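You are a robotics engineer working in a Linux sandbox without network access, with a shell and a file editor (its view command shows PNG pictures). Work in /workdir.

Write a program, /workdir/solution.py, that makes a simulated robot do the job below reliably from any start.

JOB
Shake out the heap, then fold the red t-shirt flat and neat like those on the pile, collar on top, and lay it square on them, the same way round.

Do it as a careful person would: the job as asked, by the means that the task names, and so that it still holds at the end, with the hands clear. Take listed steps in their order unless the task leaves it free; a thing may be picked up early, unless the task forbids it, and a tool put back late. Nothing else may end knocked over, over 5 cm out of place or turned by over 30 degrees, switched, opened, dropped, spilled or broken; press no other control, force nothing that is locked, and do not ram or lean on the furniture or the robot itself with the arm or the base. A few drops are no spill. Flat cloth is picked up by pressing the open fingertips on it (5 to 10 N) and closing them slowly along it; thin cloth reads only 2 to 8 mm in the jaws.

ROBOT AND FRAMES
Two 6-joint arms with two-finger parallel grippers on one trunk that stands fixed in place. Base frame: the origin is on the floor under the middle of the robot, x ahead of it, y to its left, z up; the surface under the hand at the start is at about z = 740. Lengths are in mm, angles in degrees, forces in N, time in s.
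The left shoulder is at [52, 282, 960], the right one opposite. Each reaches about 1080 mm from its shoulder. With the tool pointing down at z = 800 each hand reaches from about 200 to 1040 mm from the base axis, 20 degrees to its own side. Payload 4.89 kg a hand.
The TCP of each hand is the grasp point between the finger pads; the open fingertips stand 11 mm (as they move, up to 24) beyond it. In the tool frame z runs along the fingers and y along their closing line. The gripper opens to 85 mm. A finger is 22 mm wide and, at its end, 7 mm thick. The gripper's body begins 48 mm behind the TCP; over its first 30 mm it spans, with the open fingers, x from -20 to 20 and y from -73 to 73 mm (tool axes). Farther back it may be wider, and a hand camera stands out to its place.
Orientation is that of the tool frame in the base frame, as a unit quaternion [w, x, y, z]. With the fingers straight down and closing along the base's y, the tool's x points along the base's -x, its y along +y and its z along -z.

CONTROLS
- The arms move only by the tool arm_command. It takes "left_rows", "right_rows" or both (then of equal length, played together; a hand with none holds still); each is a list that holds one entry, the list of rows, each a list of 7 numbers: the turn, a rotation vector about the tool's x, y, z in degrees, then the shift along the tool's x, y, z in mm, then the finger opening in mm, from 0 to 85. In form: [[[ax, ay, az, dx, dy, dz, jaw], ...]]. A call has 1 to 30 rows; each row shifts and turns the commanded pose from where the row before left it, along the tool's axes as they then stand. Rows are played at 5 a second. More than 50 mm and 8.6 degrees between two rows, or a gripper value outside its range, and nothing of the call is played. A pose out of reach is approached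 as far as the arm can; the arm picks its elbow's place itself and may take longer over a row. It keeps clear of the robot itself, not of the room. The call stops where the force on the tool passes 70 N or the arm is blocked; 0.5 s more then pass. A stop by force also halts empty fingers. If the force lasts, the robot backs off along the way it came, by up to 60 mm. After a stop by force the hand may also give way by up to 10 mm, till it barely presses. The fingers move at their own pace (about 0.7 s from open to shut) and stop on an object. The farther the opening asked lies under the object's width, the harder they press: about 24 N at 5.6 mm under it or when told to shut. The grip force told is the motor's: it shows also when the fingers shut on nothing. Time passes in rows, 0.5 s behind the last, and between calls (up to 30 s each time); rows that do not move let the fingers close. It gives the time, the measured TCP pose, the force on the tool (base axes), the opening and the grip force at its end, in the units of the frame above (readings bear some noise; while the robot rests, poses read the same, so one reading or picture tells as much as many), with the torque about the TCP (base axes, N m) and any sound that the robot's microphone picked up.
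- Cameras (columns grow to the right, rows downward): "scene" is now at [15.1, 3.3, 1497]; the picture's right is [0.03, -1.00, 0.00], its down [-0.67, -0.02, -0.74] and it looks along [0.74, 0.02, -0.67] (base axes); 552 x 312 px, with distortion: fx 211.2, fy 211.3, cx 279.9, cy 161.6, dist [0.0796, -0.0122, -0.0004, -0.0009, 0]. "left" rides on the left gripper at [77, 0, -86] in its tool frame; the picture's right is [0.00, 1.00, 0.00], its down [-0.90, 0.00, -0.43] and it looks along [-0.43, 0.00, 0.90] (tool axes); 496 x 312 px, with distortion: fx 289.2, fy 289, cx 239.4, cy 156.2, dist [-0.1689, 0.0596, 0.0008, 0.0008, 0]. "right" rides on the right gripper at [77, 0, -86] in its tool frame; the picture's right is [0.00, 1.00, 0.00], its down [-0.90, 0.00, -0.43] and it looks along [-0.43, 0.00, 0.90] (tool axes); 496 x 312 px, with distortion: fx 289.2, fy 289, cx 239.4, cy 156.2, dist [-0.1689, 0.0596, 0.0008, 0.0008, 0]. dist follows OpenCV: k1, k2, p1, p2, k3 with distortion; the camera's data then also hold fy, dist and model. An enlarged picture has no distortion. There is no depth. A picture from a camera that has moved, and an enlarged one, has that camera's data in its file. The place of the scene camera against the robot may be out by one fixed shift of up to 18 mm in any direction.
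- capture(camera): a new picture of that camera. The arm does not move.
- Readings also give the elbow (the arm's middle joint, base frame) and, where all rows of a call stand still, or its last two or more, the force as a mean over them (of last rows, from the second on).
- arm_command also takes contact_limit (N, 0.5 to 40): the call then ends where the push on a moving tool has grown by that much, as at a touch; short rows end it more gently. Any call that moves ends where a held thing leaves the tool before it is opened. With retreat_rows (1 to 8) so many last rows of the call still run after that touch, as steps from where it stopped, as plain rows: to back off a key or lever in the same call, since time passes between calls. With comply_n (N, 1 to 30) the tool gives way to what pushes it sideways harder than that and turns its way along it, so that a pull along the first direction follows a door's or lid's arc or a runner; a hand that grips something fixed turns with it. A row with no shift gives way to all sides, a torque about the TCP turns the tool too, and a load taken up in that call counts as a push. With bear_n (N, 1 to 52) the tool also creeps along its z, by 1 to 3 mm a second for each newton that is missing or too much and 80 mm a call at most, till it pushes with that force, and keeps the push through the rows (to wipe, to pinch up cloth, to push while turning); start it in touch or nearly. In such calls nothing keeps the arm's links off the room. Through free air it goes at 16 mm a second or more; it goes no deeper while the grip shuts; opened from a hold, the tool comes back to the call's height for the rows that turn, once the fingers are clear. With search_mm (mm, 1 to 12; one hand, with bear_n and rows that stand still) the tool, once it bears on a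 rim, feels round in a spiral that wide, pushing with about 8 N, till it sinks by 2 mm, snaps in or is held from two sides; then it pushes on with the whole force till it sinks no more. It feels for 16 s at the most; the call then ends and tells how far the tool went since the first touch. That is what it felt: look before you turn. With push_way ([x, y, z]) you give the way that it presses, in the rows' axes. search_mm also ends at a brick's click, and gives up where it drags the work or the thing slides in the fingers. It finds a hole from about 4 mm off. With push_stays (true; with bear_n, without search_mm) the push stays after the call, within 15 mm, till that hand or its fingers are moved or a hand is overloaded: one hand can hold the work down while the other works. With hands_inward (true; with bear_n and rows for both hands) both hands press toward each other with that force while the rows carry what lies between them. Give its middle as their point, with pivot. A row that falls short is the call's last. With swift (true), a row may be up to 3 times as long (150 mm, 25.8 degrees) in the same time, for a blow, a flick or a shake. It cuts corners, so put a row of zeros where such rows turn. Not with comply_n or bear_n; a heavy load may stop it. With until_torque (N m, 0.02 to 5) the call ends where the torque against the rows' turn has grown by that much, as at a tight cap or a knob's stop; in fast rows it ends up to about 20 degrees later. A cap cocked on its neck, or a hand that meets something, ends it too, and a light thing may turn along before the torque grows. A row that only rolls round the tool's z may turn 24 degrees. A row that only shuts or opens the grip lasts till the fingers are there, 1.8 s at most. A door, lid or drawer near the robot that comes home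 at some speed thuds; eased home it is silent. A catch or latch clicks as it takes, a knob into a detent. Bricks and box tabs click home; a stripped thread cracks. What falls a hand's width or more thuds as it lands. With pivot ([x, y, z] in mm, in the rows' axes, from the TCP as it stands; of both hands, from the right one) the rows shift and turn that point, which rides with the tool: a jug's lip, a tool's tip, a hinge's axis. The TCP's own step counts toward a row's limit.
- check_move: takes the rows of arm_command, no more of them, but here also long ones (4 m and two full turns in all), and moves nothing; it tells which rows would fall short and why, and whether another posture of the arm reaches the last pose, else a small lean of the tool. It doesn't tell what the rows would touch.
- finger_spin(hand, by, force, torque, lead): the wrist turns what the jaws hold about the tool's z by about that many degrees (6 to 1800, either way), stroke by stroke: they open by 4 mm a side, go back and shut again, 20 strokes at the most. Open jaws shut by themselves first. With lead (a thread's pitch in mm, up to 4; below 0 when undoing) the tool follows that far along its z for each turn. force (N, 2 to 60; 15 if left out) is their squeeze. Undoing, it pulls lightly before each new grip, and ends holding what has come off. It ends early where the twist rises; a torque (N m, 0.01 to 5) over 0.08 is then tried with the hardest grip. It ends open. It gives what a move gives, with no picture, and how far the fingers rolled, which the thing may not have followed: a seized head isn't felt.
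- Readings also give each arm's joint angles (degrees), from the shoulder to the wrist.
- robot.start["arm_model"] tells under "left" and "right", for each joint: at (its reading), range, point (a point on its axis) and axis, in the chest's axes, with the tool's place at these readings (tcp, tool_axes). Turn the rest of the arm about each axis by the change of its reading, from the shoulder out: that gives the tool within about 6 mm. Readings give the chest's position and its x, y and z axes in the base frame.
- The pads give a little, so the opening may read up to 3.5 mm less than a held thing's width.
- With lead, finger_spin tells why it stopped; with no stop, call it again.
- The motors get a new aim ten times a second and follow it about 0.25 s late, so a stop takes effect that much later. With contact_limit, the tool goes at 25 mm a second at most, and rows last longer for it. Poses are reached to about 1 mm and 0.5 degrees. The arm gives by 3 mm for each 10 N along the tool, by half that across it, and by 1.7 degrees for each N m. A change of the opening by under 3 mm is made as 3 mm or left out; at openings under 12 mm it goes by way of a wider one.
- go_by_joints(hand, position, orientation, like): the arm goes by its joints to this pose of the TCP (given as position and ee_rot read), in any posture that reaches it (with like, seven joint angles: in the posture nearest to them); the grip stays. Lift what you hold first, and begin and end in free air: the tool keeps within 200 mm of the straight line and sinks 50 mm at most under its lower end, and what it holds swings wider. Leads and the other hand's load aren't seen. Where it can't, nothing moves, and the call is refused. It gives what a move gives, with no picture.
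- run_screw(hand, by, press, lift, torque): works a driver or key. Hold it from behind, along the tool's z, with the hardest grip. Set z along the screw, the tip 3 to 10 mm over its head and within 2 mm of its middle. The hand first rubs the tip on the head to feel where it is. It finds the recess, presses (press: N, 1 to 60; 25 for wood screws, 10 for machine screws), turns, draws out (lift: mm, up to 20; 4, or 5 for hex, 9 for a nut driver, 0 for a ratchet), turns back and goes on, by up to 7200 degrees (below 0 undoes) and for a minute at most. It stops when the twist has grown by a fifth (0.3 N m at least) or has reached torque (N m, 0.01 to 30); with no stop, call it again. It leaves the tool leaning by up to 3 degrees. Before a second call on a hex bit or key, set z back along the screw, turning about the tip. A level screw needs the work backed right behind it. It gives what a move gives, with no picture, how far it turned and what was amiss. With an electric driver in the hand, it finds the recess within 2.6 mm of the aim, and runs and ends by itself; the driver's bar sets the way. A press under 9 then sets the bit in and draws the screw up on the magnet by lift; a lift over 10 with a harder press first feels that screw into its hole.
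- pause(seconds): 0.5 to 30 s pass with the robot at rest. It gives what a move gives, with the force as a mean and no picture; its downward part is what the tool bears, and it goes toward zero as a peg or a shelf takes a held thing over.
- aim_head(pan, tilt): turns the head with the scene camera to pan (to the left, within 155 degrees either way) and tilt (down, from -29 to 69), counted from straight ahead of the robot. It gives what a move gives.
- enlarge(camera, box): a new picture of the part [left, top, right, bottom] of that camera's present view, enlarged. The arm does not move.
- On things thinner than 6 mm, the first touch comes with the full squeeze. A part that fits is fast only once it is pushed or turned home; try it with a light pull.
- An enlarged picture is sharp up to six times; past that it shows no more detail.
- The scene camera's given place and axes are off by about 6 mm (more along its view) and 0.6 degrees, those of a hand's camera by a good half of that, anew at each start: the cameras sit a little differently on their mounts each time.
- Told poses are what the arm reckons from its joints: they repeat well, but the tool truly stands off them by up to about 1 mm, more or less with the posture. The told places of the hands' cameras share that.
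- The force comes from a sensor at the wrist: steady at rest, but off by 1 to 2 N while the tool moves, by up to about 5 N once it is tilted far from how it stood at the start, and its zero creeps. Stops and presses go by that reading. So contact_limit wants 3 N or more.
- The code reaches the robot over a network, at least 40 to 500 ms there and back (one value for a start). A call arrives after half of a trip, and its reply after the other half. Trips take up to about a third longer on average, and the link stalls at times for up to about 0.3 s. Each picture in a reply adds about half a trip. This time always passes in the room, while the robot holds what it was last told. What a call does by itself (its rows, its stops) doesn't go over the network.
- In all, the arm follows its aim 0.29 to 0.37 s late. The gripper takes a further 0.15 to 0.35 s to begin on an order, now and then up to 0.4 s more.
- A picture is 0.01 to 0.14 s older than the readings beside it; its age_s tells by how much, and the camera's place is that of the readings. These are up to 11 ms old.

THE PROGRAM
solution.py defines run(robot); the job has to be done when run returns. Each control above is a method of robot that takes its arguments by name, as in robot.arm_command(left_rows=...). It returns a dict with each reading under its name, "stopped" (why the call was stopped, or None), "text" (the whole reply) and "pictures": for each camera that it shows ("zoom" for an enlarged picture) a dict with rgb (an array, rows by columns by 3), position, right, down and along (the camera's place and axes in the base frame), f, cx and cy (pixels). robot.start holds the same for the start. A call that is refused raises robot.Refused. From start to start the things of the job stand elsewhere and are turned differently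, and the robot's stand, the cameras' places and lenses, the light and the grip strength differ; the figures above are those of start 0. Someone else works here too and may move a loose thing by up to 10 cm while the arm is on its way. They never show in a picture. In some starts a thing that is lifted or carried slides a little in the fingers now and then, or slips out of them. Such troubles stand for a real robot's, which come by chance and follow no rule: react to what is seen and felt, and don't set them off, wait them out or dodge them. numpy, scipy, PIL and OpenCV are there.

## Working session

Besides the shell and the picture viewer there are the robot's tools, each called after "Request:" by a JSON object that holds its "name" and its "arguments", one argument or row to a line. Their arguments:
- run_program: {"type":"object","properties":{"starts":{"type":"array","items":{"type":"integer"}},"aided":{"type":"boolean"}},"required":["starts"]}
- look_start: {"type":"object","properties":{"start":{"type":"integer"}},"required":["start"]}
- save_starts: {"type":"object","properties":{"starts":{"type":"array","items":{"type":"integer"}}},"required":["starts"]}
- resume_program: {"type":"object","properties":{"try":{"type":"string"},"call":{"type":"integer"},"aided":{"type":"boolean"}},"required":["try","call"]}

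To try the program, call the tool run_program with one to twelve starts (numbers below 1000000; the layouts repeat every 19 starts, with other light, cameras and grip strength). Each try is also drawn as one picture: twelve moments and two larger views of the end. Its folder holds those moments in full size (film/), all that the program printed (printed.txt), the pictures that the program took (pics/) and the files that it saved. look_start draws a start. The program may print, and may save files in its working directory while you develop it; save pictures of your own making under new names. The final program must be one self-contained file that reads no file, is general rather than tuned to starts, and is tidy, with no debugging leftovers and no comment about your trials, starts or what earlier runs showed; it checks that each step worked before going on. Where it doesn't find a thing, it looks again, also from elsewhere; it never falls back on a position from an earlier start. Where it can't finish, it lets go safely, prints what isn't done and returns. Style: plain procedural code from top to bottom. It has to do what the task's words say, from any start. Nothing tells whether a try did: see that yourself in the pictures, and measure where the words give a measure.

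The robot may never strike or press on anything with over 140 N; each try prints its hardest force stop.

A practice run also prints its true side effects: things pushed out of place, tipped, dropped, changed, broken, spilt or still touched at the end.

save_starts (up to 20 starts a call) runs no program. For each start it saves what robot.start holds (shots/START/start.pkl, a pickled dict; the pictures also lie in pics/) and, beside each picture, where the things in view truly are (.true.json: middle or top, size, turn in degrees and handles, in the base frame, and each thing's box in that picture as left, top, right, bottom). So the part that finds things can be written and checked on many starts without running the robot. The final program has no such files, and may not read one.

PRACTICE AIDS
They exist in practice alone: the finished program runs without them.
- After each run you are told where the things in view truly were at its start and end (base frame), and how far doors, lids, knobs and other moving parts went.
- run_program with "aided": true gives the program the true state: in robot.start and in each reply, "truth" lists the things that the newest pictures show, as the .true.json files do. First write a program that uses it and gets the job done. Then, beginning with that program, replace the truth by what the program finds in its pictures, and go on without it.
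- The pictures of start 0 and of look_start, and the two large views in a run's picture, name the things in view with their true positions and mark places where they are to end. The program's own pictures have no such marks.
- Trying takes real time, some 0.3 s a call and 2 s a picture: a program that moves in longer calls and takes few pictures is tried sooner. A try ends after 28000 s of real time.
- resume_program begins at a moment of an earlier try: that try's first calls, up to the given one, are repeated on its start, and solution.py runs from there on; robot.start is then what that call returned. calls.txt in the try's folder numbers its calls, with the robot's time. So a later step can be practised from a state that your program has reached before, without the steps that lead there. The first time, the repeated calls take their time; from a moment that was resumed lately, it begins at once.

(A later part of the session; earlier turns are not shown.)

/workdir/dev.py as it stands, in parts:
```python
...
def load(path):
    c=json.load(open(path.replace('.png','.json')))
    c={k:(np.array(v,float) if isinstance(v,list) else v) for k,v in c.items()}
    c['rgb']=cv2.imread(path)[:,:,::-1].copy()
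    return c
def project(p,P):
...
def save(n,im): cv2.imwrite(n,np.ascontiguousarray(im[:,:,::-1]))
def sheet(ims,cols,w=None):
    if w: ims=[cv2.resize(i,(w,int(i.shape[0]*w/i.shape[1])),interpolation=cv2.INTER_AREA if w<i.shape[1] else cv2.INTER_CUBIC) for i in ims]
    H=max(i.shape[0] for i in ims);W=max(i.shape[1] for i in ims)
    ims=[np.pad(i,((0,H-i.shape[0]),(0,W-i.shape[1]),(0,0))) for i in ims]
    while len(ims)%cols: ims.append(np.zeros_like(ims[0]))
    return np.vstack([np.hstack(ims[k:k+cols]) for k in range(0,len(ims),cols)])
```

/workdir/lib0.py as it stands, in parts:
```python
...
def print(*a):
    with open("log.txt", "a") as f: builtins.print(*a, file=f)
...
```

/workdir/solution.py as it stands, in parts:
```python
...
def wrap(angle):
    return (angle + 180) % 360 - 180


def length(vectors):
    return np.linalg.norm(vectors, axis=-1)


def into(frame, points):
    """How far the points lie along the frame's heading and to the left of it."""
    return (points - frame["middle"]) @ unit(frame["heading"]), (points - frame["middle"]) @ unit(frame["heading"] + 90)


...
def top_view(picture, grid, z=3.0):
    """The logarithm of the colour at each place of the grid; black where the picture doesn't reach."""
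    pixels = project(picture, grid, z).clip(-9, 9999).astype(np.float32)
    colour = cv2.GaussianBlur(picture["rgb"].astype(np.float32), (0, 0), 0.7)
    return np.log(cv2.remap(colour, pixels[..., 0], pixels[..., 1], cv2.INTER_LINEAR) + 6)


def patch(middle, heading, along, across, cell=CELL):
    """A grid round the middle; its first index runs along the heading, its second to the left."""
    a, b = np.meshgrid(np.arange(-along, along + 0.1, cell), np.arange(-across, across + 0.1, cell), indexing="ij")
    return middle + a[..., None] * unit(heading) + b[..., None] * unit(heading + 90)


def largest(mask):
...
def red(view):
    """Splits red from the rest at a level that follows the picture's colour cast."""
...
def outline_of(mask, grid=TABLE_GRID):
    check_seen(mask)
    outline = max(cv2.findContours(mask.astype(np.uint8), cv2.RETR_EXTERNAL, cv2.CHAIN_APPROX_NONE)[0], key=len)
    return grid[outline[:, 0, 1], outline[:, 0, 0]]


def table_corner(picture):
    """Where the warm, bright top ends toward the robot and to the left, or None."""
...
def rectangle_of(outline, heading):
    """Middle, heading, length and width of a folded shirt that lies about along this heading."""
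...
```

Request:
{"name": "run_program", "arguments": {
  "starts": [190,191,192,193,195,197,199,201,203,204,206,208]
}}

```text
start 190: the program ran to its end; ended at 290 s after 146 calls; force stops 0; side effects: none; picture: runs/033_start190/film.png
truly, at the start (base frame, mm): red t-shirt middle [818.0, 15.0, 772.0], its own corners (two of the hem, then the upper outer ends) [[806.0, 93.0, 741.0], [821.0, 22.0, 741.0], [725.0, -44.0, 741.0], [885.0, 75.0, 741.0]], the middle of its top edge [804.0, -71.0, 745.0], 20% lying open; light switch rocker middle [884.0, -50.0, 1193.0], turned to 7.0 degrees (shut -7.0, open 7.0); door middle [814.0, 599.0, 999.0], turned to 0.0 degrees (shut 0.0, open 100.0); folded blue t-shirt middle [647.0, -519.0, 779.0], turned -71.0 degrees; folded yellow t-shirt middle [656.0, -510.0, 758.0], turned -73.0 degrees
truly, at the end (base frame, mm): red t-shirt middle [633.0, -520.0, 802.0], its own corners (two of the hem, then the upper outer ends) [[706.0, -434.0, 795.0], [752.0, -530.0, 796.0], [651.0, -525.0, 794.0], [654.0, -482.0, 803.0]], the middle of its top edge [743.0, -479.0, 791.0], 28% lying open; folded blue t-shirt middle [647.0, -519.0, 779.0], turned -71.0 degrees; folded yellow t-shirt middle [656.0, -510.0, 758.0], turned -73.0 degrees; white laundry board middle [650.0, -513.0, 744.0], turned -72.0 degrees
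truly, parts that move: light switch rocker turns from -7 (shut) to 7 (open) degrees: 7 at the start, 7 to 7 on the way, 7 at the end; door turns from 0 (shut) to 100 (open) degrees: 0 at the start, 0 to 0 on the way, 0 at the end

start 191: the program ran to its end; ended at 305 s after 145 calls; force stops 0; side effects: none; picture: runs/033_start191/film.png
truly, at the start (base frame, mm): red t-shirt middle [793.0, -241.0, 772.0], its own corners (two of the hem, then the upper outer ends) [[798.0, -162.0, 741.0], [797.0, -235.0, 741.0], [689.0, -278.0, 741.0], [876.0, -195.0, 741.0]], the middle of its top edge [761.0, -321.0, 745.0], 20% lying open; folded blue t-shirt middle [536.0, -792.0, 779.0], turned -62.0 degrees; folded yellow t-shirt middle [543.0, -788.0, 758.0], turned -65.0 degrees; white laundry board middle [539.0, -786.0, 744.0], turned -64.0 degrees; door middle [864.0, 350.0, 999.0], turned to 0.0 degrees (shut 0.0, open 100.0)
truly, at the end (base frame, mm): red t-shirt middle [532.0, -795.0, 802.0], its own corners (two of the hem, then the upper outer ends) [[591.0, -725.0, 799.0], [659.0, -797.0, 802.0], [541.0, -781.0, 799.0], [568.0, -746.0, 805.0]], the middle of its top edge [627.0, -740.0, 792.0], 29% lying open; folded blue t-shirt middle [536.0, -792.0, 779.0], turned -62.0 degrees; folded yellow t-shirt middle [543.0, -788.0, 758.0], turned -65.0 degrees; white laundry board middle [539.0, -786.0, 744.0], turned -64.0 degrees
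truly, parts that move: door turns from 0 (shut) to 100 (open) degrees: 0 at the start, 0 to 0 on the way, 0 at the end; light switch rocker turns from -7 (shut) to 7 (open) degrees: 7 at the start, 7 to 7 on the way, 7 at the end

start 192: the program ran to its end; ended at 337 s after 171 calls; force stops 0; side effects: none; picture: runs/033_start192/film.png
truly, at the start (base frame, mm): red t-shirt middle [774.0, 45.0, 772.0], its own corners (two of the hem, then the upper outer ends) [[771.0, 123.0, 741.0], [780.0, 51.0, 741.0], [678.0, -6.0, 741.0], [842.0, 95.0, 741.0]], the middle of its top edge [754.0, -41.0, 745.0], 19% lying open; door middle [764.0, 649.0, 999.0], turned to 0.0 degrees (shut 0.0, open 100.0); light switch rocker middle [834.0, 0.0, 1193.0], turned to 7.0 degrees (shut -7.0, open 7.0)
truly, at the end (base frame, mm): red t-shirt middle [515.0, -449.0, 802.0], its own corners (two of the hem, then the upper outer ends) [[610.0, -412.0, 799.0], [616.0, -452.0, 799.0], [528.0, -404.0, 803.0], [553.0, -460.0, 812.0]], the middle of its top edge [625.0, -425.0, 795.0], 26% lying open; folded blue t-shirt middle [519.0, -454.0, 779.0], turned -83.0 degrees; folded yellow t-shirt middle [531.0, -445.0, 758.0], turned -85.0 degrees; white laundry board middle [524.0, -449.0, 744.0], turned -84.0 degrees
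truly, parts that move: door turns from 0 (shut) to 100 (open) degrees: 0 at the start, 0 to 0 on the way, 0 at the end; light switch rocker turns from -7 (shut) to 7 (open) degrees: 7 at the start, 7 to 7 on the way, 7 at the end

start 193: the program ran to its end; ended at 288 s after 145 calls; force stops 0; side effects: none; picture: runs/033_start193/film.png
truly, at the start (base frame, mm): red t-shirt middle [822.0, -139.0, 772.0], its own corners (two of the hem, then the upper outer ends) [[833.0, -61.0, 741.0], [828.0, -133.0, 741.0], [718.0, -171.0, 741.0], [890.0, -103.0, 746.0]], the middle of its top edge [786.0, -218.0, 745.0], 19% lying open; door middle [814.0, 449.0, 999.0], turned to 0.0 degrees (shut 0.0, open 100.0)
truly, at the end (base frame, mm): red t-shirt middle [626.0, -674.0, 802.0], its own corners (two of the hem, then the upper outer ends) [[728.0, -674.0, 808.0], [726.0, -703.0, 799.0], [641.0, -625.0, 803.0], [670.0, -700.0, 812.0]], the middle of its top edge [739.0, -686.0, 804.0], 26% lying open; folded blue t-shirt middle [627.0, -676.0, 779.0], turned -95.0 degrees; folded yellow t-shirt middle [638.0, -678.0, 758.0], turned -98.0 degrees; white laundry board middle [633.0, -672.0, 744.0], turned -96.0 degrees
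truly, parts that move: door turns from 0 (shut) to 100 (open) degrees: 0 at the start, 0 to 0 on the way, 0 at the end; light switch rocker turns from -7 (shut) to 7 (open) degrees: 7 at the start, 7 to 7 on the way, 7 at the end

start 195: the program ran to its end; ended at 415 s after 185 calls; force stops 0; side effects: none; picture: runs/033_start195/film.png
truly, at the start (base frame, mm): red t-shirt middle [750.0, -167.0, 771.0], its own corners (two of the hem, then the upper outer ends) [[776.0, -96.0, 733.0], [755.0, -163.0, 741.0], [639.0, -177.0, 741.0], [839.0, -145.0, 742.0]], the middle of its top edge [697.0, -237.0, 745.0], 20% lying open; door middle [764.0, 350.0, 999.0], turned to 0.0 degrees (shut 0.0, open 100.0); light switch rocker middle [834.0, -300.0, 1193.0], turned to 7.0 degrees (shut -7.0, open 7.0)
truly, at the end (base frame, mm): red t-shirt middle [519.0, -785.0, 803.0], its own corners (two of the hem, then the upper outer ends) [[602.0, -705.0, 795.0], [610.0, -794.0, 796.0], [541.0, -749.0, 810.0], [565.0, -824.0, 806.0]], the middle of its top edge [639.0, -761.0, 797.0], 27% lying open; folded blue t-shirt middle [524.0, -785.0, 779.0], turned -85.0 degrees; folded yellow t-shirt middle [536.0, -777.0, 758.0], turned -88.0 degrees; white laundry board middle [529.0, -780.0, 744.0], turned -86.0 degrees
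truly, parts that move: door turns from 0 (shut) to 100 (open) degrees: 0 at the start, 0 to 0 on the way, 0 at the end; light switch rocker turns from -7 (shut) to 7 (open) degrees: 7 at the start, 7 to 7 on the way, 7 at the end

start 197: the program ran to its end; ended at 323 s after 145 calls; force stops 0; side effects: none; picture: runs/033_start197/film.png
truly, at the start (base frame, mm): red t-shirt middle [756.0, -71.0, 772.0], its own corners (two of the hem, then the upper outer ends) [[762.0, 8.0, 741.0], [760.0, -65.0, 741.0], [651.0, -106.0, 741.0], [836.0, -27.0, 741.0]], the middle of its top edge [722.0, -151.0, 745.0], 20% lying open; door middle [764.0, 549.0, 999.0], turned to 0.0 degrees (shut 0.0, open 100.0); light switch rocker middle [834.0, -100.0, 1193.0], turned to 7.0 degrees (shut -7.0, open 7.0)
truly, at the end (base frame, mm): red t-shirt middle [529.0, -558.0, 803.0], its own corners (two of the hem, then the upper outer ends) [[601.0, -469.0, 798.0], [637.0, -547.0, 797.0], [518.0, -509.0, 804.0], [567.0, -566.0, 811.0]], the middle of its top edge [637.0, -520.0, 791.0], 27% lying open; folded blue t-shirt middle [540.0, -563.0, 779.0], turned -70.0 degrees; folded yellow t-shirt middle [548.0, -554.0, 758.0], turned -72.0 degrees; white laundry board middle [543.0, -557.0, 744.0], turned -71.0 degrees
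truly, parts that move: door turns from 0 (shut) to 100 (open) degrees: 0 at the start, 0 to 0 on the way, 0 at the end; light switch rocker turns from -7 (shut) to 7 (open) degrees: 7 at the start, 7 to 7 on the way, 7 at the end

start 199: the program ran to its end; ended at 262 s after 133 calls; force stops 0; side effects: none; picture: runs/033_start199/film.png
truly, at the start (base frame, mm): red t-shirt middle [712.0, 34.0, 772.0], its own corners (two of the hem, then the upper outer ends) [[703.0, 112.0, 741.0], [716.0, 40.0, 741.0], [617.0, -22.0, 741.0], [784.0, 93.0, 741.0]], the middle of its top edge [695.0, -51.0, 745.0], 20% lying open; light switch rocker middle [784.0, 0.0, 1193.0], turned to 7.0 degrees (shut -7.0, open 7.0); door middle [714.0, 649.0, 999.0], turned to 0.0 degrees (shut 0.0, open 100.0)
truly, at the end (base frame, mm): red t-shirt middle [428.0, -499.0, 802.0], its own corners (two of the hem, then the upper outer ends) [[525.0, -470.0, 796.0], [534.0, -536.0, 798.0], [455.0, -458.0, 804.0], [471.0, -538.0, 805.0]], the middle of its top edge [548.0, -479.0, 794.0], 26% lying open; folded blue t-shirt middle [436.0, -492.0, 779.0], turned -77.0 degrees; folded yellow t-shirt middle [446.0, -480.0, 758.0], turned -79.0 degrees; white laundry board middle [440.0, -487.0, 744.0], turned -78.0 degrees; door middle [714.0, 649.0, 999.0], turned to 0.0 degrees (shut 0.0, open 100.0)
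truly, parts that move: light switch rocker turns from -7 (shut) to 7 (open) degrees: 7 at the start, 7 to 7 on the way, 7 at the end; door turns from 0 (shut) to 100 (open) degrees: 0 at the start, 0 to 0 on the way, 0 at the end

start 201: the program ran to its end; ended at 326 s after 145 calls; force stops 0; side effects: none; picture: runs/033_start201/film.png
truly, at the start (base frame, mm): red t-shirt middle [776.0, -237.0, 772.0], its own corners (two of the hem, then the upper outer ends) [[745.0, -164.0, 741.0], [777.0, -230.0, 741.0], [699.0, -317.0, 741.0], [830.0, -160.0, 741.0]], the middle of its top edge [782.0, -324.0, 745.0], 21% lying open; light switch rocker middle [934.0, -300.0, 1193.0], turned to 7.0 degrees (shut -7.0, open 7.0); door middle [864.0, 350.0, 999.0], turned to 0.0 degrees (shut 0.0, open 100.0); folded blue t-shirt middle [618.0, -830.0, 779.0], turned -95.0 degrees; folded yellow t-shirt middle [628.0, -832.0, 758.0], turned -98.0 degrees; white laundry board middle [623.0, -826.0, 744.0], turned -97.0 degrees
truly, at the end (base frame, mm): red t-shirt middle [601.0, -832.0, 802.0], its own corners (two of the hem, then the upper outer ends) [[706.0, -823.0, 798.0], [697.0, -888.0, 801.0], [635.0, -798.0, 802.0], [612.0, -882.0, 803.0]], the middle of its top edge [717.0, -833.0, 796.0], 26% lying open; folded blue t-shirt middle [618.0, -830.0, 779.0], turned -95.0 degrees; folded yellow t-shirt middle [628.0, -832.0, 758.0], turned -98.0 degrees; white laundry board middle [623.0, -826.0, 744.0], turned -97.0 degrees
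truly, parts that move: light switch rocker turns from -7 (shut) to 7 (open) degrees: 7 at the start, 7 to 7 on the way, 7 at the end; door turns from 0 (shut) to 100 (open) degrees: 0 at the start, 0 to 0 on the way, 0 at the end

start 203: the program ran to its end; ended at 291 s after 145 calls; force stops 0; side effects: none; picture: runs/033_start203/film.png
truly, at the start (base frame, mm): red t-shirt middle [765.0, -21.0, 772.0], its own corners (two of the hem, then the upper outer ends) [[784.0, 56.0, 741.0], [771.0, -16.0, 741.0], [657.0, -41.0, 741.0], [846.0, 10.0, 746.0]], the middle of its top edge [721.0, -96.0, 745.0], 20% lying open; door middle [764.0, 549.0, 999.0], turned to 0.0 degrees (shut 0.0, open 100.0); light switch rocker middle [834.0, -100.0, 1193.0], turned to 7.0 degrees (shut -7.0, open 7.0)
truly, at the end (base frame, mm): red t-shirt middle [538.0, -629.0, 802.0], its own corners (two of the hem, then the upper outer ends) [[637.0, -623.0, 799.0], [633.0, -669.0, 796.0], [558.0, -597.0, 806.0], [555.0, -687.0, 803.0]], the middle of its top edge [658.0, -659.0, 791.0], 27% lying open; folded blue t-shirt middle [553.0, -633.0, 779.0], turned -104.0 degrees; folded yellow t-shirt middle [563.0, -633.0, 758.0], turned -107.0 degrees; white laundry board middle [559.0, -630.0, 744.0], turned -105.0 degrees
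truly, parts that move: door turns from 0 (shut) to 100 (open) degrees: 0 at the start, 0 to 0 on the way, 0 at the end; light switch rocker turns from -7 (shut) to 7 (open) degrees: 7 at the start, 7 to 7 on the way, 7 at the end

start 204: the program ran to its end; ended at 355 s after 170 calls; force stops 0; side effects: none; picture: runs/033_start204/film.png
truly, at the start (base frame, mm): red t-shirt middle [821.0, -106.0, 772.0], its own corners (two of the hem, then the upper outer ends) [[828.0, -27.0, 741.0], [827.0, -100.0, 741.0], [719.0, -143.0, 741.0], [885.0, -63.0, 744.0]], the middle of its top edge [789.0, -187.0, 745.0], 20% lying open; folded blue t-shirt middle [536.0, -601.0, 779.0], turned -92.0 degrees; folded yellow t-shirt middle [546.0, -600.0, 758.0], turned -95.0 degrees; white laundry board middle [541.0, -597.0, 744.0], turned -94.0 degrees; door middle [814.0, 499.0, 999.0], turned to 0.0 degrees (shut 0.0, open 100.0)
truly, at the end (base frame, mm): red t-shirt middle [525.0, -604.0, 803.0], its own corners (two of the hem, then the upper outer ends) [[632.0, -585.0, 810.0], [631.0, -641.0, 798.0], [564.0, -564.0, 800.0], [523.0, -652.0, 803.0]], the middle of its top edge [640.0, -611.0, 805.0], 25% lying open; folded blue t-shirt middle [536.0, -601.0, 779.0], turned -92.0 degrees; folded yellow t-shirt middle [546.0, -600.0, 758.0], turned -95.0 degrees; white laundry board middle [541.0, -597.0, 744.0], turned -94.0 degrees
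truly, parts that move: door turns from 0 (shut) to 100 (open) degrees: 0 at the start, 0 to 0 on the way, 0 at the end; light switch rocker turns from -7 (shut) to 7 (open) degrees: 7 at the start, 7 to 7 on the way, 7 at the end

start 206: the program ran to its end; ended at 291 s after 145 calls; force stops 0; side effects: none; picture: runs/033_start206/film.png
truly, at the start (base frame, mm): red t-shirt middle [835.0, 140.0, 773.0], its own corners (two of the hem, then the upper outer ends) [[802.0, 211.0, 741.0], [839.0, 148.0, 741.0], [769.0, 55.0, 741.0], [882.0, 221.0, 741.0]], the middle of its top edge [851.0, 53.0, 745.0], 20% lying open; door middle [814.0, 699.0, 999.0], turned to 0.0 degrees (shut 0.0, open 100.0); folded blue t-shirt middle [634.0, -465.0, 779.0], turned -103.0 degrees; folded yellow t-shirt middle [644.0, -466.0, 758.0], turned -105.0 degrees; white laundry board middle [640.0, -462.0, 744.0], turned -104.0 degrees; light switch rocker middle [884.0, 50.0, 1193.0], turned to 7.0 degrees (shut -7.0, open 7.0)
truly, at the end (base frame, mm): red t-shirt middle [614.0, -460.0, 803.0], its own corners (two of the hem, then the upper outer ends) [[711.0, -440.0, 794.0], [689.0, -512.0, 797.0], [639.0, -444.0, 797.0], [645.0, -505.0, 803.0]], the middle of its top edge [738.0, -489.0, 791.0], 28% lying open; folded blue t-shirt middle [634.0, -465.0, 779.0], turned -103.0 degrees; folded yellow t-shirt middle [644.0, -466.0, 758.0], turned -105.0 degrees; white laundry board middle [640.0, -462.0, 744.0], turned -104.0 degrees
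truly, parts that move: door turns from 0 (shut) to 100 (open) degrees: 0 at the start, 0 to 0 on the way, 0 at the end; light switch rocker turns from -7 (shut) to 7 (open) degrees: 7 at the start, 7 to 7 on the way, 7 at the end

start 208: the program ran to its end; ended at 358 s after 144 calls; force stops 0; side effects: none; picture: runs/033_start208/film.png
truly, at the start (base frame, mm): red t-shirt middle [829.0, -15.0, 773.0], its own corners (two of the hem, then the upper outer ends) [[823.0, 64.0, 742.0], [835.0, -8.0, 741.0], [734.0, -69.0, 741.0], [882.0, 39.0, 747.0]], the middle of its top edge [811.0, -101.0, 745.0], 19% lying open; door middle [814.0, 599.0, 999.0], turned to 0.0 degrees (shut 0.0, open 100.0); light switch rocker middle [884.0, -50.0, 1193.0], turned to 7.0 degrees (shut -7.0, open 7.0); folded blue t-shirt middle [621.0, -494.0, 779.0], turned -99.0 degrees
truly, at the end (base frame, mm): red t-shirt middle [613.0, -497.0, 803.0], its own corners (two of the hem, then the upper outer ends) [[703.0, -505.0, 797.0], [684.0, -548.0, 800.0], [649.0, -531.0, 805.0], [657.0, -525.0, 810.0]], the middle of its top edge [726.0, -531.0, 791.0], 28% lying open; folded blue t-shirt middle [621.0, -494.0, 779.0], turned -99.0 degrees; folded yellow t-shirt middle [631.0, -497.0, 758.0], turned -101.0 degrees; white laundry board middle [627.0, -490.0, 744.0], turned -100.0 degrees
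truly, parts that move: door turns from 0 (shut) to 100 (open) degrees: 0 at the start, 0 to 0 on the way, 0 at the end; light switch rocker turns from -7 (shut) to 7 (open) degrees: 7 at the start, 7 to 7 on the way, 7 at the end
```

```bash
cd /workdir; ls runs/033_start190 runs/033_start190/film; ls runs/033_start190/pics | tail -8; tail -5 runs/033_start190/calls.txt | cut -c1-200; cat runs/033_start*/printed.txt; cat $(ls runs/033_start190/pics/*.json | tail -1); cat dev.py | head -40
```

```text
runs/033_start190:
calls.txt
film
film.png
pics
printed.txt
solution.py

runs/033_start190/film:
00_0s.png
01_17s.png
02_40s.png
03_58s.png
04_77s.png
05_97s.png
06_118s.png
07_141s.png
08_170s.png
09_207s.png
10_251s.png
11_290s.png
149_right.json
149_right.png
175_right.json
175_right.png
177_right.json
177_right.png
178_zoom.json
178_zoom.png
142 286.4 s arm_command
143 286.5 s capture
144 290.0 s arm_command
145 290.1 s capture
146 290.3 s enlarge
{"position": [606.7, -554.0, 1147.8], "right": [0.9522, -0.0714, 0.2969], "down": [-0.0721, -0.9973, -0.0083], "along": [0.2967, -0.0135, -0.9548], "f": 813.9, "cx": 264.4, "cy": 326.1, "age_s": 0.027}import cv2, numpy as np, json, pickle
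def load(path):
    c=json.load(open(path.replace('.png','.json')))
    c={k:(np.array(v,float) if isinstance(v,list) else v) for k,v in c.items()}
    c['rgb']=cv2.imread(path)[:,:,::-1].copy()
    return c
def project(p,P):
    d=np.asarray(P,float)-p['position']
    z=d@p['along']; z=np.where(z>1e-6,z,np.nan)
    x=d@p['right']/z; y=d@p['down']/z
    k=p.get('dist')
    if k is not None:
        r2=x*x+y*y; g=1+k[0]*r2+k[1]*r2*r2+k[4]*r2**3
        x,y=x*g+2*k[2]*x*y+k[3]*(r2+2*x*x), y*g+k[2]*(r2+2*y*y)+2*k[3]*x*y
        x=np.where(r2<3.5,x,np.nan)
    return np.stack([p['f']*x+p['cx'],p.get('fy',p['f'])*y+p['cy']],-1)
def top(p,x0,x1,y0,y1,z=740,s=2.0):
    X,Y=np.meshgrid(np.arange(x1,x0,-s),np.arange(y1,y0,-s),indexing='ij')
    uv=np.nan_to_num(project(p,np.stack([X,Y,np.full_like(X,z)],-1)),nan=-10).astype(np.float32)
    return cv2.remap(p['rgb'],uv[...,0],uv[...,1],cv2.INTER_CUBIC)
def grid(im,x0,x1,y0,y1,s,step=100):
    im=im.copy()
    for x in range(int(np.ceil(x0/step))*step,int(x1),step):
        r=int((x1-x)/s); cv2.line(im,(0,r),(im.shape[1],r),(255,255,255),1); cv2.putText(im,str(x),(2,r-2),0,0.4,(0,0,0),1)
    for y in range(int(np.ceil(y0/step))*step,int(y1),step):
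        r=int((y1-y)/s); cv2.line(im,(r,0),(r,im.shape[0]),(255,255,255),1); cv2.putText(im,str(y),(r+2,12),0,0.4,(0,0,0),1)
    return im
def save(n,im): cv2.imwrite(n,np.ascontiguousarray(im[:,:,::-1]))
def sheet(ims,cols,w=None):
    if w: ims=[cv2.resize(i,(w,int(i.shape[0]*w/i.shape[1])),interpolation=cv2.INTER_AREA if w<i.shape[1] else cv2.INTER_CUBIC) for i in ims]
    H=max(i.shape[0] for i in ims);W=max(i.shape[1] for i in ims)
    ims=[np.pad(i,((0,H-i.shape[0]),(0,W-i.shape[1]),(0,0))) for i in ims]
    while len(ims)%cols: ims.append(np.zeros_like(ims[0]))
    return np.vstack([np.hstack(ims[k:k+cols]) for k in range(0,len(ims),cols)])
```

View /workdir/runs/033_start206/film.png

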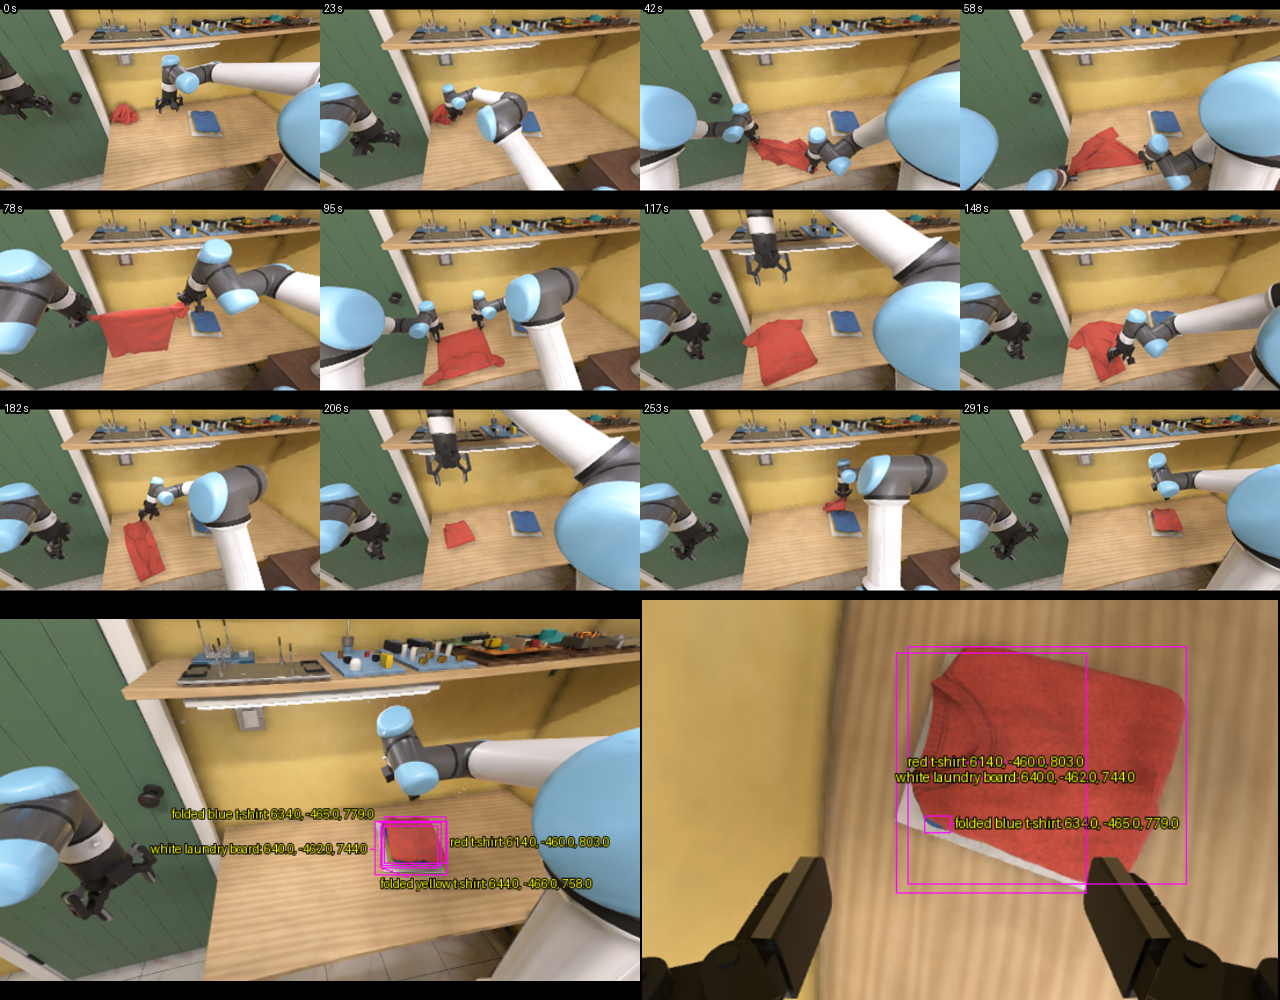

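```bash
cd /workdir; cat > fin.py <<'E'
import sys,glob,os,re
from dev import *
import solution as S
# fin.py run 'start:x,y,yaw ...' : last two looks of a final run against the blue shirt's true box
run=sys.argv[1]; ims=[]
for item in sys.argv[2].split():
    st,v=item.split(':'); x,y,yaw=map(float,v.split(',')); fr=dict(middle=np.array([x,y]),heading=yaw+90)
    fs=sorted(glob.glob(f'runs/{run}_start{st}/pics/*_right.png'),key=lambda f:int(os.path.basename(f).split('_')[0]))[-2:]
    ps=[load(f) for f in fs]; g=S.patch(fr['middle'],fr['heading'],150,130,1.0); z=740+66.
    cs=[g[S.largest(S.red(S.top_view(p,g,z)))].mean(0) for p in ps]; e=(cs[1]-cs[0])/2
    ps[0]['position'][:2]+=e; ps[1]['position'][:2]-=e
    vs=[cv2.remap(p['rgb'],*np.moveaxis(S.project(p,g,z).astype(np.float32),-1,0),cv2.INTER_CUBIC) for p in ps]
    way=(ps[1]['position']-ps[0]['position'])[:2]; half=(g-fr['middle'])@way>0
    ms=[S.red(S.top_view(p,g,z)) for p in ps]; m=S.largest(np.where(half,ms[1],ms[0]))
    o=S.outline_of(m,g); a,s=S.into(fr,o); r=S.rectangle_of(o,fr['heading']); pa,ps_=S.into(r,o)
    print(st,'size %.0f x %.0f'%(r['width'],r['length']),'turn %.1f'%S.wrap(r['heading']-fr['heading']),'edges beyond blue: collar %.0f fold %.0f left %.0f right %.0f'%(a.max()-114.5,-a.min()-114.5,s.max()-94.5,-s.min()-94.5),'sticks out %.0f'%(np.abs(ps_).max()-r['width']/2),'cam err %.0f'%S.length(e))
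    im=np.ascontiguousarray(np.where(half[...,None],vs[1],vs[0])[::-1,::-1])
    cv2.rectangle(im,(130-94,150-114),(130+94,150+114),(0,255,0),1); cv2.putText(im,st,(3,14),0,0.5,(0,0,0),2); ims.append(im)
save('v/a.png',sheet(ims,6))
E
python fin.py 033 "190:647,-519,-71 191:536,-792,-62 192:519,-454,-83 193:627,-676,-95 195:524,-785,-85 197:540,-563,-70 199:436,-492,-77 201:618,-830,-95 203:553,-633,-104 204:536,-601,-92 206:634,-465,-103 208:621,-494,-99"
```

```text
190 size 191 x 228 turn 3.8 edges beyond blue: collar -2 fold 4 left 18 right -3 sticks out 7 cam err 3
191 size 196 x 234 turn 1.3 edges beyond blue: collar 3 fold 4 left 9 right 12 sticks out 7 cam err 2
192 size 175 x 225 turn 4.9 edges beyond blue: collar 8 fold -6 left 8 right -10 sticks out 5 cam err 1
193 size 178 x 233 turn 2.5 edges beyond blue: collar 7 fold -5 left 3 right -7 sticks out 6 cam err 5
195 size 173 x 227 turn 2.3 edges beyond blue: collar 8 fold -7 left -3 right -6 sticks out 4 cam err 2
197 size 177 x 229 turn 3.2 edges beyond blue: collar 5 fold -1 left 11 right -12 sticks out 4 cam err 6
199 size 172 x 228 turn -6.9 edges beyond blue: collar -0 fold -2 left -7 right 11 sticks out 7 cam err 4
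201 size 181 x 226 turn -1.5 edges beyond blue: collar -7 fold 5 left -5 right 3 sticks out 2 cam err 3
203 size 176 x 226 turn 1.3 edges beyond blue: collar -2 fold 0 left -3 right -5 sticks out 2 cam err 1
204 size 172 x 228 turn -5.1 edges beyond blue: collar -5 fold 1 left -5 right 1 sticks out 2 cam err 2
206 size 184 x 239 turn -2.4 edges beyond blue: collar -2 fold 9 left -2 right 3 sticks out 1 cam err 4
208 size 181 x 224 turn -6.0 edges beyond blue: collar 6 fold -1 left -6 right 10 sticks out 5 cam err 2
```

View /workdir/v/a.png

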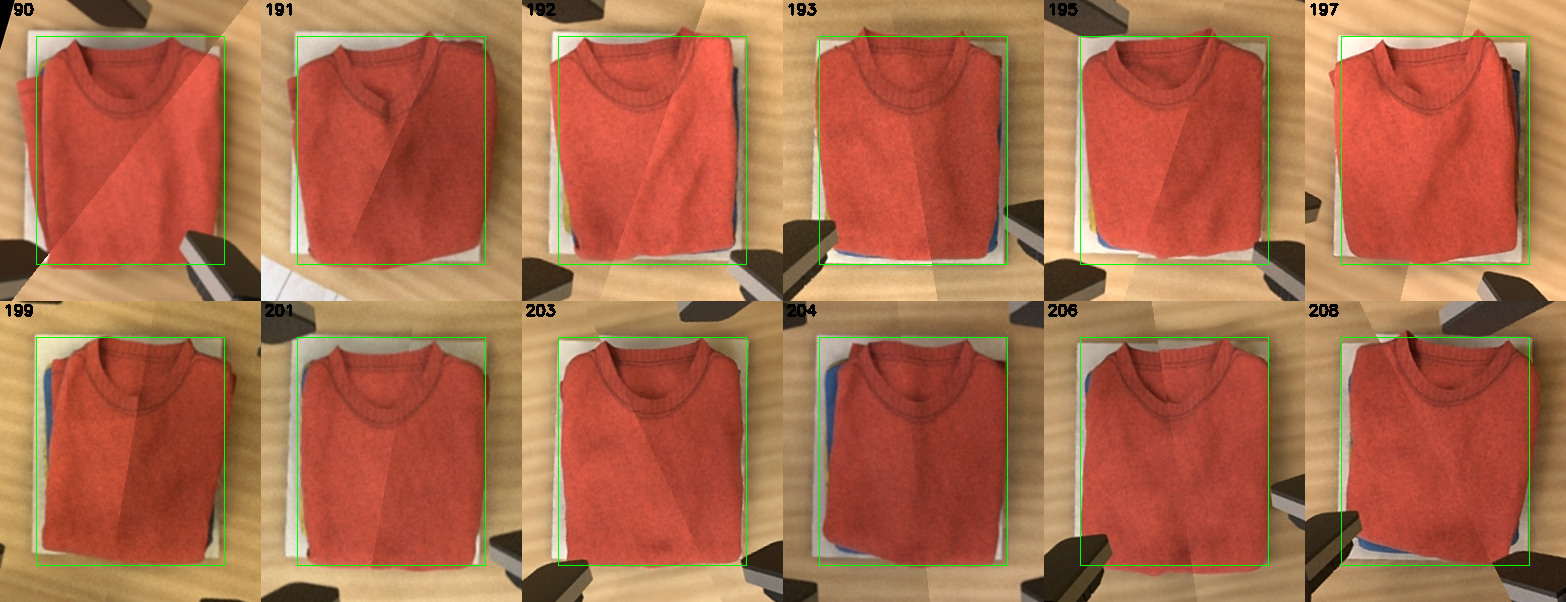

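```bash
cd /workdir; python - <<'E'
import pickle,glob,re,ast
from dev import *
import solution as S
for d in sorted(glob.glob('runs/03[12]_start*')):
    fs=sorted(glob.glob(d+'/k*_end.pkl'),key=lambda f:int(re.findall(r'/k(\d+)',f)[0]))
    if not fs: continue
    p=pickle.load(open(fs[-1],'rb')); t=p['truth']
    L=open(d+'/log.txt').read().splitlines()
    B=ast.literal_eval([l for l in L if '  B ' in l][-1].split(' B ')[1])
    q=eval([l for l in L if 'packet {' in l][-1].split('packet')[1].split('sizes')[0],dict(array=np.array))
    pl=eval([l for l in L if '] pile {' in l][-1].split('pile')[1],dict(array=np.array))
    if d.endswith('136'): print(t); print(B)
    fr=dict(middle=np.array(B['centre'][:2]),heading=B['yaw']+90)
    f=lambda q:np.round(np.array(S.into(fr,np.array(q)[...,:2])).T).astype(int).tolist()
    print(d[5:],'blue',B.get('size'),'mine',pl['width'],pl['length'],'| red',t.get('size'),'mine',q['width'],q['length'],sorted(f(t['corners'])))
E
python - <<'E'
import sys,glob,os
sys.path.insert(0,'/workdir'); os.chdir('/workdir')
from dev import *
import solution as S
ims=[]
for st,(x,y,yaw) in {190:(647,-519,-71),191:(536,-792,-62),199:(436,-492,-77)}.items():
    fs=sorted(glob.glob(f'runs/033_start{st}/pics/*_right.png'),key=lambda f:int(os.path.basename(f).split('_')[0]))
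    fr=dict(middle=np.array([x,y]),heading=yaw+90)
    for f,z in ((fs[2],780),(fs[3],780),(fs[-2],800),(fs[-1],800)):
        p=load(f); g=S.patch(fr['middle'],fr['heading'],150,130,0.75)[::-1,::-1]
        im=cv2.remap(p['rgb'],*np.moveaxis(S.project(p,g,z).astype(np.float32),-1,0),cv2.INTER_CUBIC)
        cv2.rectangle(im,(int(35.5/.75),int(35.5/.75)),(int(224.5/.75),int(264.5/.75)),(0,255,0),1); ims.append(im)
save('v/a.png',sheet(ims,4))
E
```

```text
{'name': 'red t-shirt', 'centre': [610.0, -686.0, 805.0], 'corners': [[538.0, -596.0, 804.0], [515.0, -765.0, 806.0], [713.0, -775.0, 802.0], [711.0, -588.0, 799.0]], 'top_z': 831.0, 'own_corners': [[709.0, -622.0, 804.0], [703.0, -734.0, 795.0], [631.0, -644.0, 815.0], [616.0, -742.0, 805.0]], 'lies_open': 0.25, 'neck': [724.0, -683.0, 791.0]}
{'centre': [626.0, -675.0, 779.0], 'size': [189.0, 229.0, 21.0], 'yaw': -94.0, 'tilt': 0, 'foot_top_z': [769.0, 790.0]}
031_start136 blue [189.0, 229.0, 21.0] mine 176.7 220.5 | red None mine 176.8 229.6 [[-104, -98], [-93, 73], [79, 93], [94, -94]]
031_start137 blue [189.0, 229.0, 21.0] mine 174.5 217.1 | red None mine 184.8 231.4 [[-113, 83], [-110, -80], [82, -95], [86, 96]]
031_start139 blue [189.0, 229.0, 21.0] mine 172.3 215.7 | red None mine 185.5 224.3 [[-103, 83], [-100, -83], [83, 93], [99, -94]]
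031_start140 blue [189.0, 229.0, 21.0] mine 171.2 214.3 | red None mine 183.8 233.3 [[-111, 75], [-109, -84], [85, 88], [96, -86]]
031_start141 blue [189.0, 229.0, 21.0] mine 172.1 215.3 | red None mine 181.2 229.7 [[-111, -78], [-103, 82], [86, -93], [99, 70]]
031_start142 blue [189.0, 229.0, 21.0] mine 172.8 216.4 | red None mine 184.6 227.7 [[-114, -78], [-95, 93], [91, 91], [94, -87]]
031_start143 blue [189.0, 229.0, 21.0] mine 174.0 216.7 | red None mine 190.5 229.7 [[-112, -79], [-110, 85], [76, 98], [96, -88]]
031_start145 blue [189.0, 229.0, 21.0] mine 172.5 216.2 | red None mine 180.0 224.4 [[-115, -83], [-113, 85], [77, 87], [80, -93]]
031_start148 blue [189.0, 229.0, 21.0] mine 170.7 213.2 | red None mine 173.7 224.0 [[-116, -75], [-99, 92], [92, -81], [94, 79]]
031_start150 blue [189.0, 229.0, 21.0] mine 171.3 214.3 | red None mine 188.9 222.6 [[-113, -81], [-109, 72], [77, 113], [91, -82]]
{'name': 'red t-shirt', 'centre': [623.0, -673.0, 804.0], 'corners': [[520.0, -737.0, 814.0], [706.0, -773.0, 794.0], [736.0, -598.0, 803.0], [556.0, -577.0, 809.0]], 'top_z': 825.0, 'own_corners': [[720.0, -681.0, 800.0], [703.0, -735.0, 803.0], [649.0, -638.0, 800.0], [639.0, -724.0, 806.0]], 'lies_open': 0.26, 'neck': [737.0, -685.0, 789.0]}
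{'centre': [624.0, -675.0, 779.0], 'size': [189.0, 229.0, 21.0], 'yaw': -95.0, 'tilt': 0, 'foot_top_z': [769.0, 790.0]}
032_start136 blue [189.0, 229.0, 21.0] mine 177.1 220.6 | red None mine 179.4 229.6 [[-98, -71], [-76, 92], [90, -90], [105, 86]]
032_start139 blue [189.0, 229.0, 21.0] mine 172.1 215.6 | red None mine 189.2 235.9 [[-101, 75], [-87, -85], [79, 105], [98, -105]]
032_start140 blue [189.0, 229.0, 21.0] mine 171.2 214.6 | red None mine 187.3 225.5 [[-120, -69], [-90, 93], [93, -99], [100, 107]]
032_start141 blue [189.0, 229.0, 21.0] mine 172.2 215.4 | red None mine 181.3 234.0 [[-123, -76], [-104, 79], [89, -93], [98, 82]]
032_start142 blue [189.0, 229.0, 21.0] mine 172.6 215.5 | red None mine 184.7 229.9 [[-113, -78], [-99, 91], [74, -104], [100, 79]]
032_start143 blue [189.0, 229.0, 21.0] mine 173.6 216.1 | red None mine 196.0 244.0 [[-119, 73], [-97, -89], [85, 117], [90, -101]]
032_start145 blue [189.0, 229.0, 21.0] mine 172.4 215.8 | red None mine 177.8 234.9 [[-109, 70], [-100, -90], [89, 81], [96, -89]]
032_start146 blue [189.0, 229.0, 21.0] mine 170.8 214.2 | red None mine 174.4 218.2 [[-110, -75], [-91, 83], [92, -87], [101, 98]]
032_start148 blue [189.0, 229.0, 21.0] mine 170.6 213.7 | red None mine 148.2 223.4 [[-104, 70], [-98, -66], [102, -70], [119, 56]]
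032_start150 blue [189.0, 229.0, 21.0] mine 171.4 214.5 | red None mine 170.8 222.6 [[-108, 80], [-106, -75], [84, 91], [100, -85]]
```

View /workdir/v/a.png

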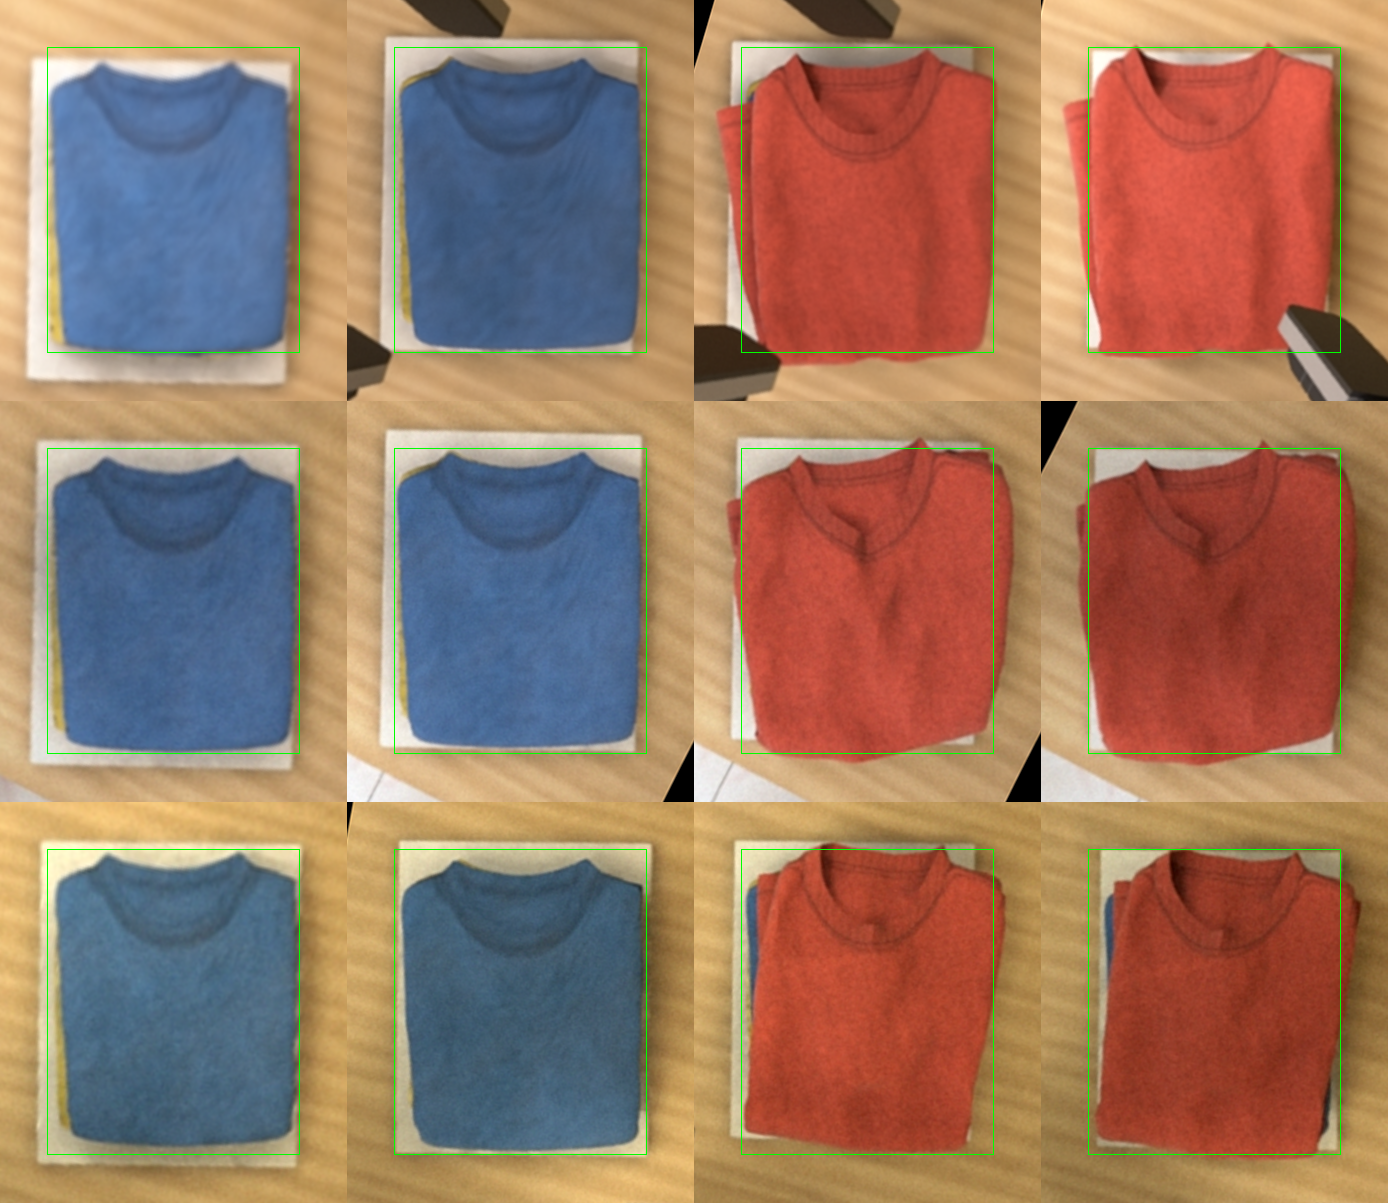

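```bash
cd /workdir; python - <<'E'
import sys,glob,os
from dev import *
import solution as S
ims=[]
for st in (190,191,192,199,203):
    fs=sorted(glob.glob(f'runs/033_start{st}/pics/*_right.png'),key=lambda f:int(os.path.basename(f).split('_')[0]))
    ps=[load(f) for f in fs]
    c=S.table_corner(dict(ps[0],position=ps[0]['position']-[0,0,740]))
    for p in ps: p['position']=p['position']-c
    hi=[i for i,p in enumerate(ps) if p['position'][2]>540 and abs(p['position'][1]+235)<40 and i>3]
    for i in hi[-6:]:
        p=ps[i]; g=S.patch(np.array([270.,-232]),11,250,150,1.6)[::-1,::-1]
        im=cv2.remap(p['rgb'],*np.moveaxis(S.project(p,g,12).astype(np.float32),-1,0),cv2.INTER_CUBIC); cv2.putText(im,str(st),(3,14),0,0.5,(0,0,0),2); ims.append(im)
    low=[i for i,p in enumerate(ps) if i>hi[-1] and 340<p['position'][2]<375 and p['position'][1]>-420]
    for i in low[:2][-1:]:
        p=ps[i]; g=S.patch(np.array([215.,-209]),145,250,150,1.6)[::-1,::-1]
        ims.append(cv2.remap(p['rgb'],*np.moveaxis(S.project(p,g,20).astype(np.float32),-1,0),cv2.INTER_CUBIC))
    while len(ims)%7: ims.append(ims[-1]*0)
save('v/a.png',sheet(ims,7))
E
```

```text
Traceback (most recent call last):
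  File "<stdin>", line 9, in <module>
TypeError: unsupported operand type(s) for -: 'float' and 'NoneType'
```

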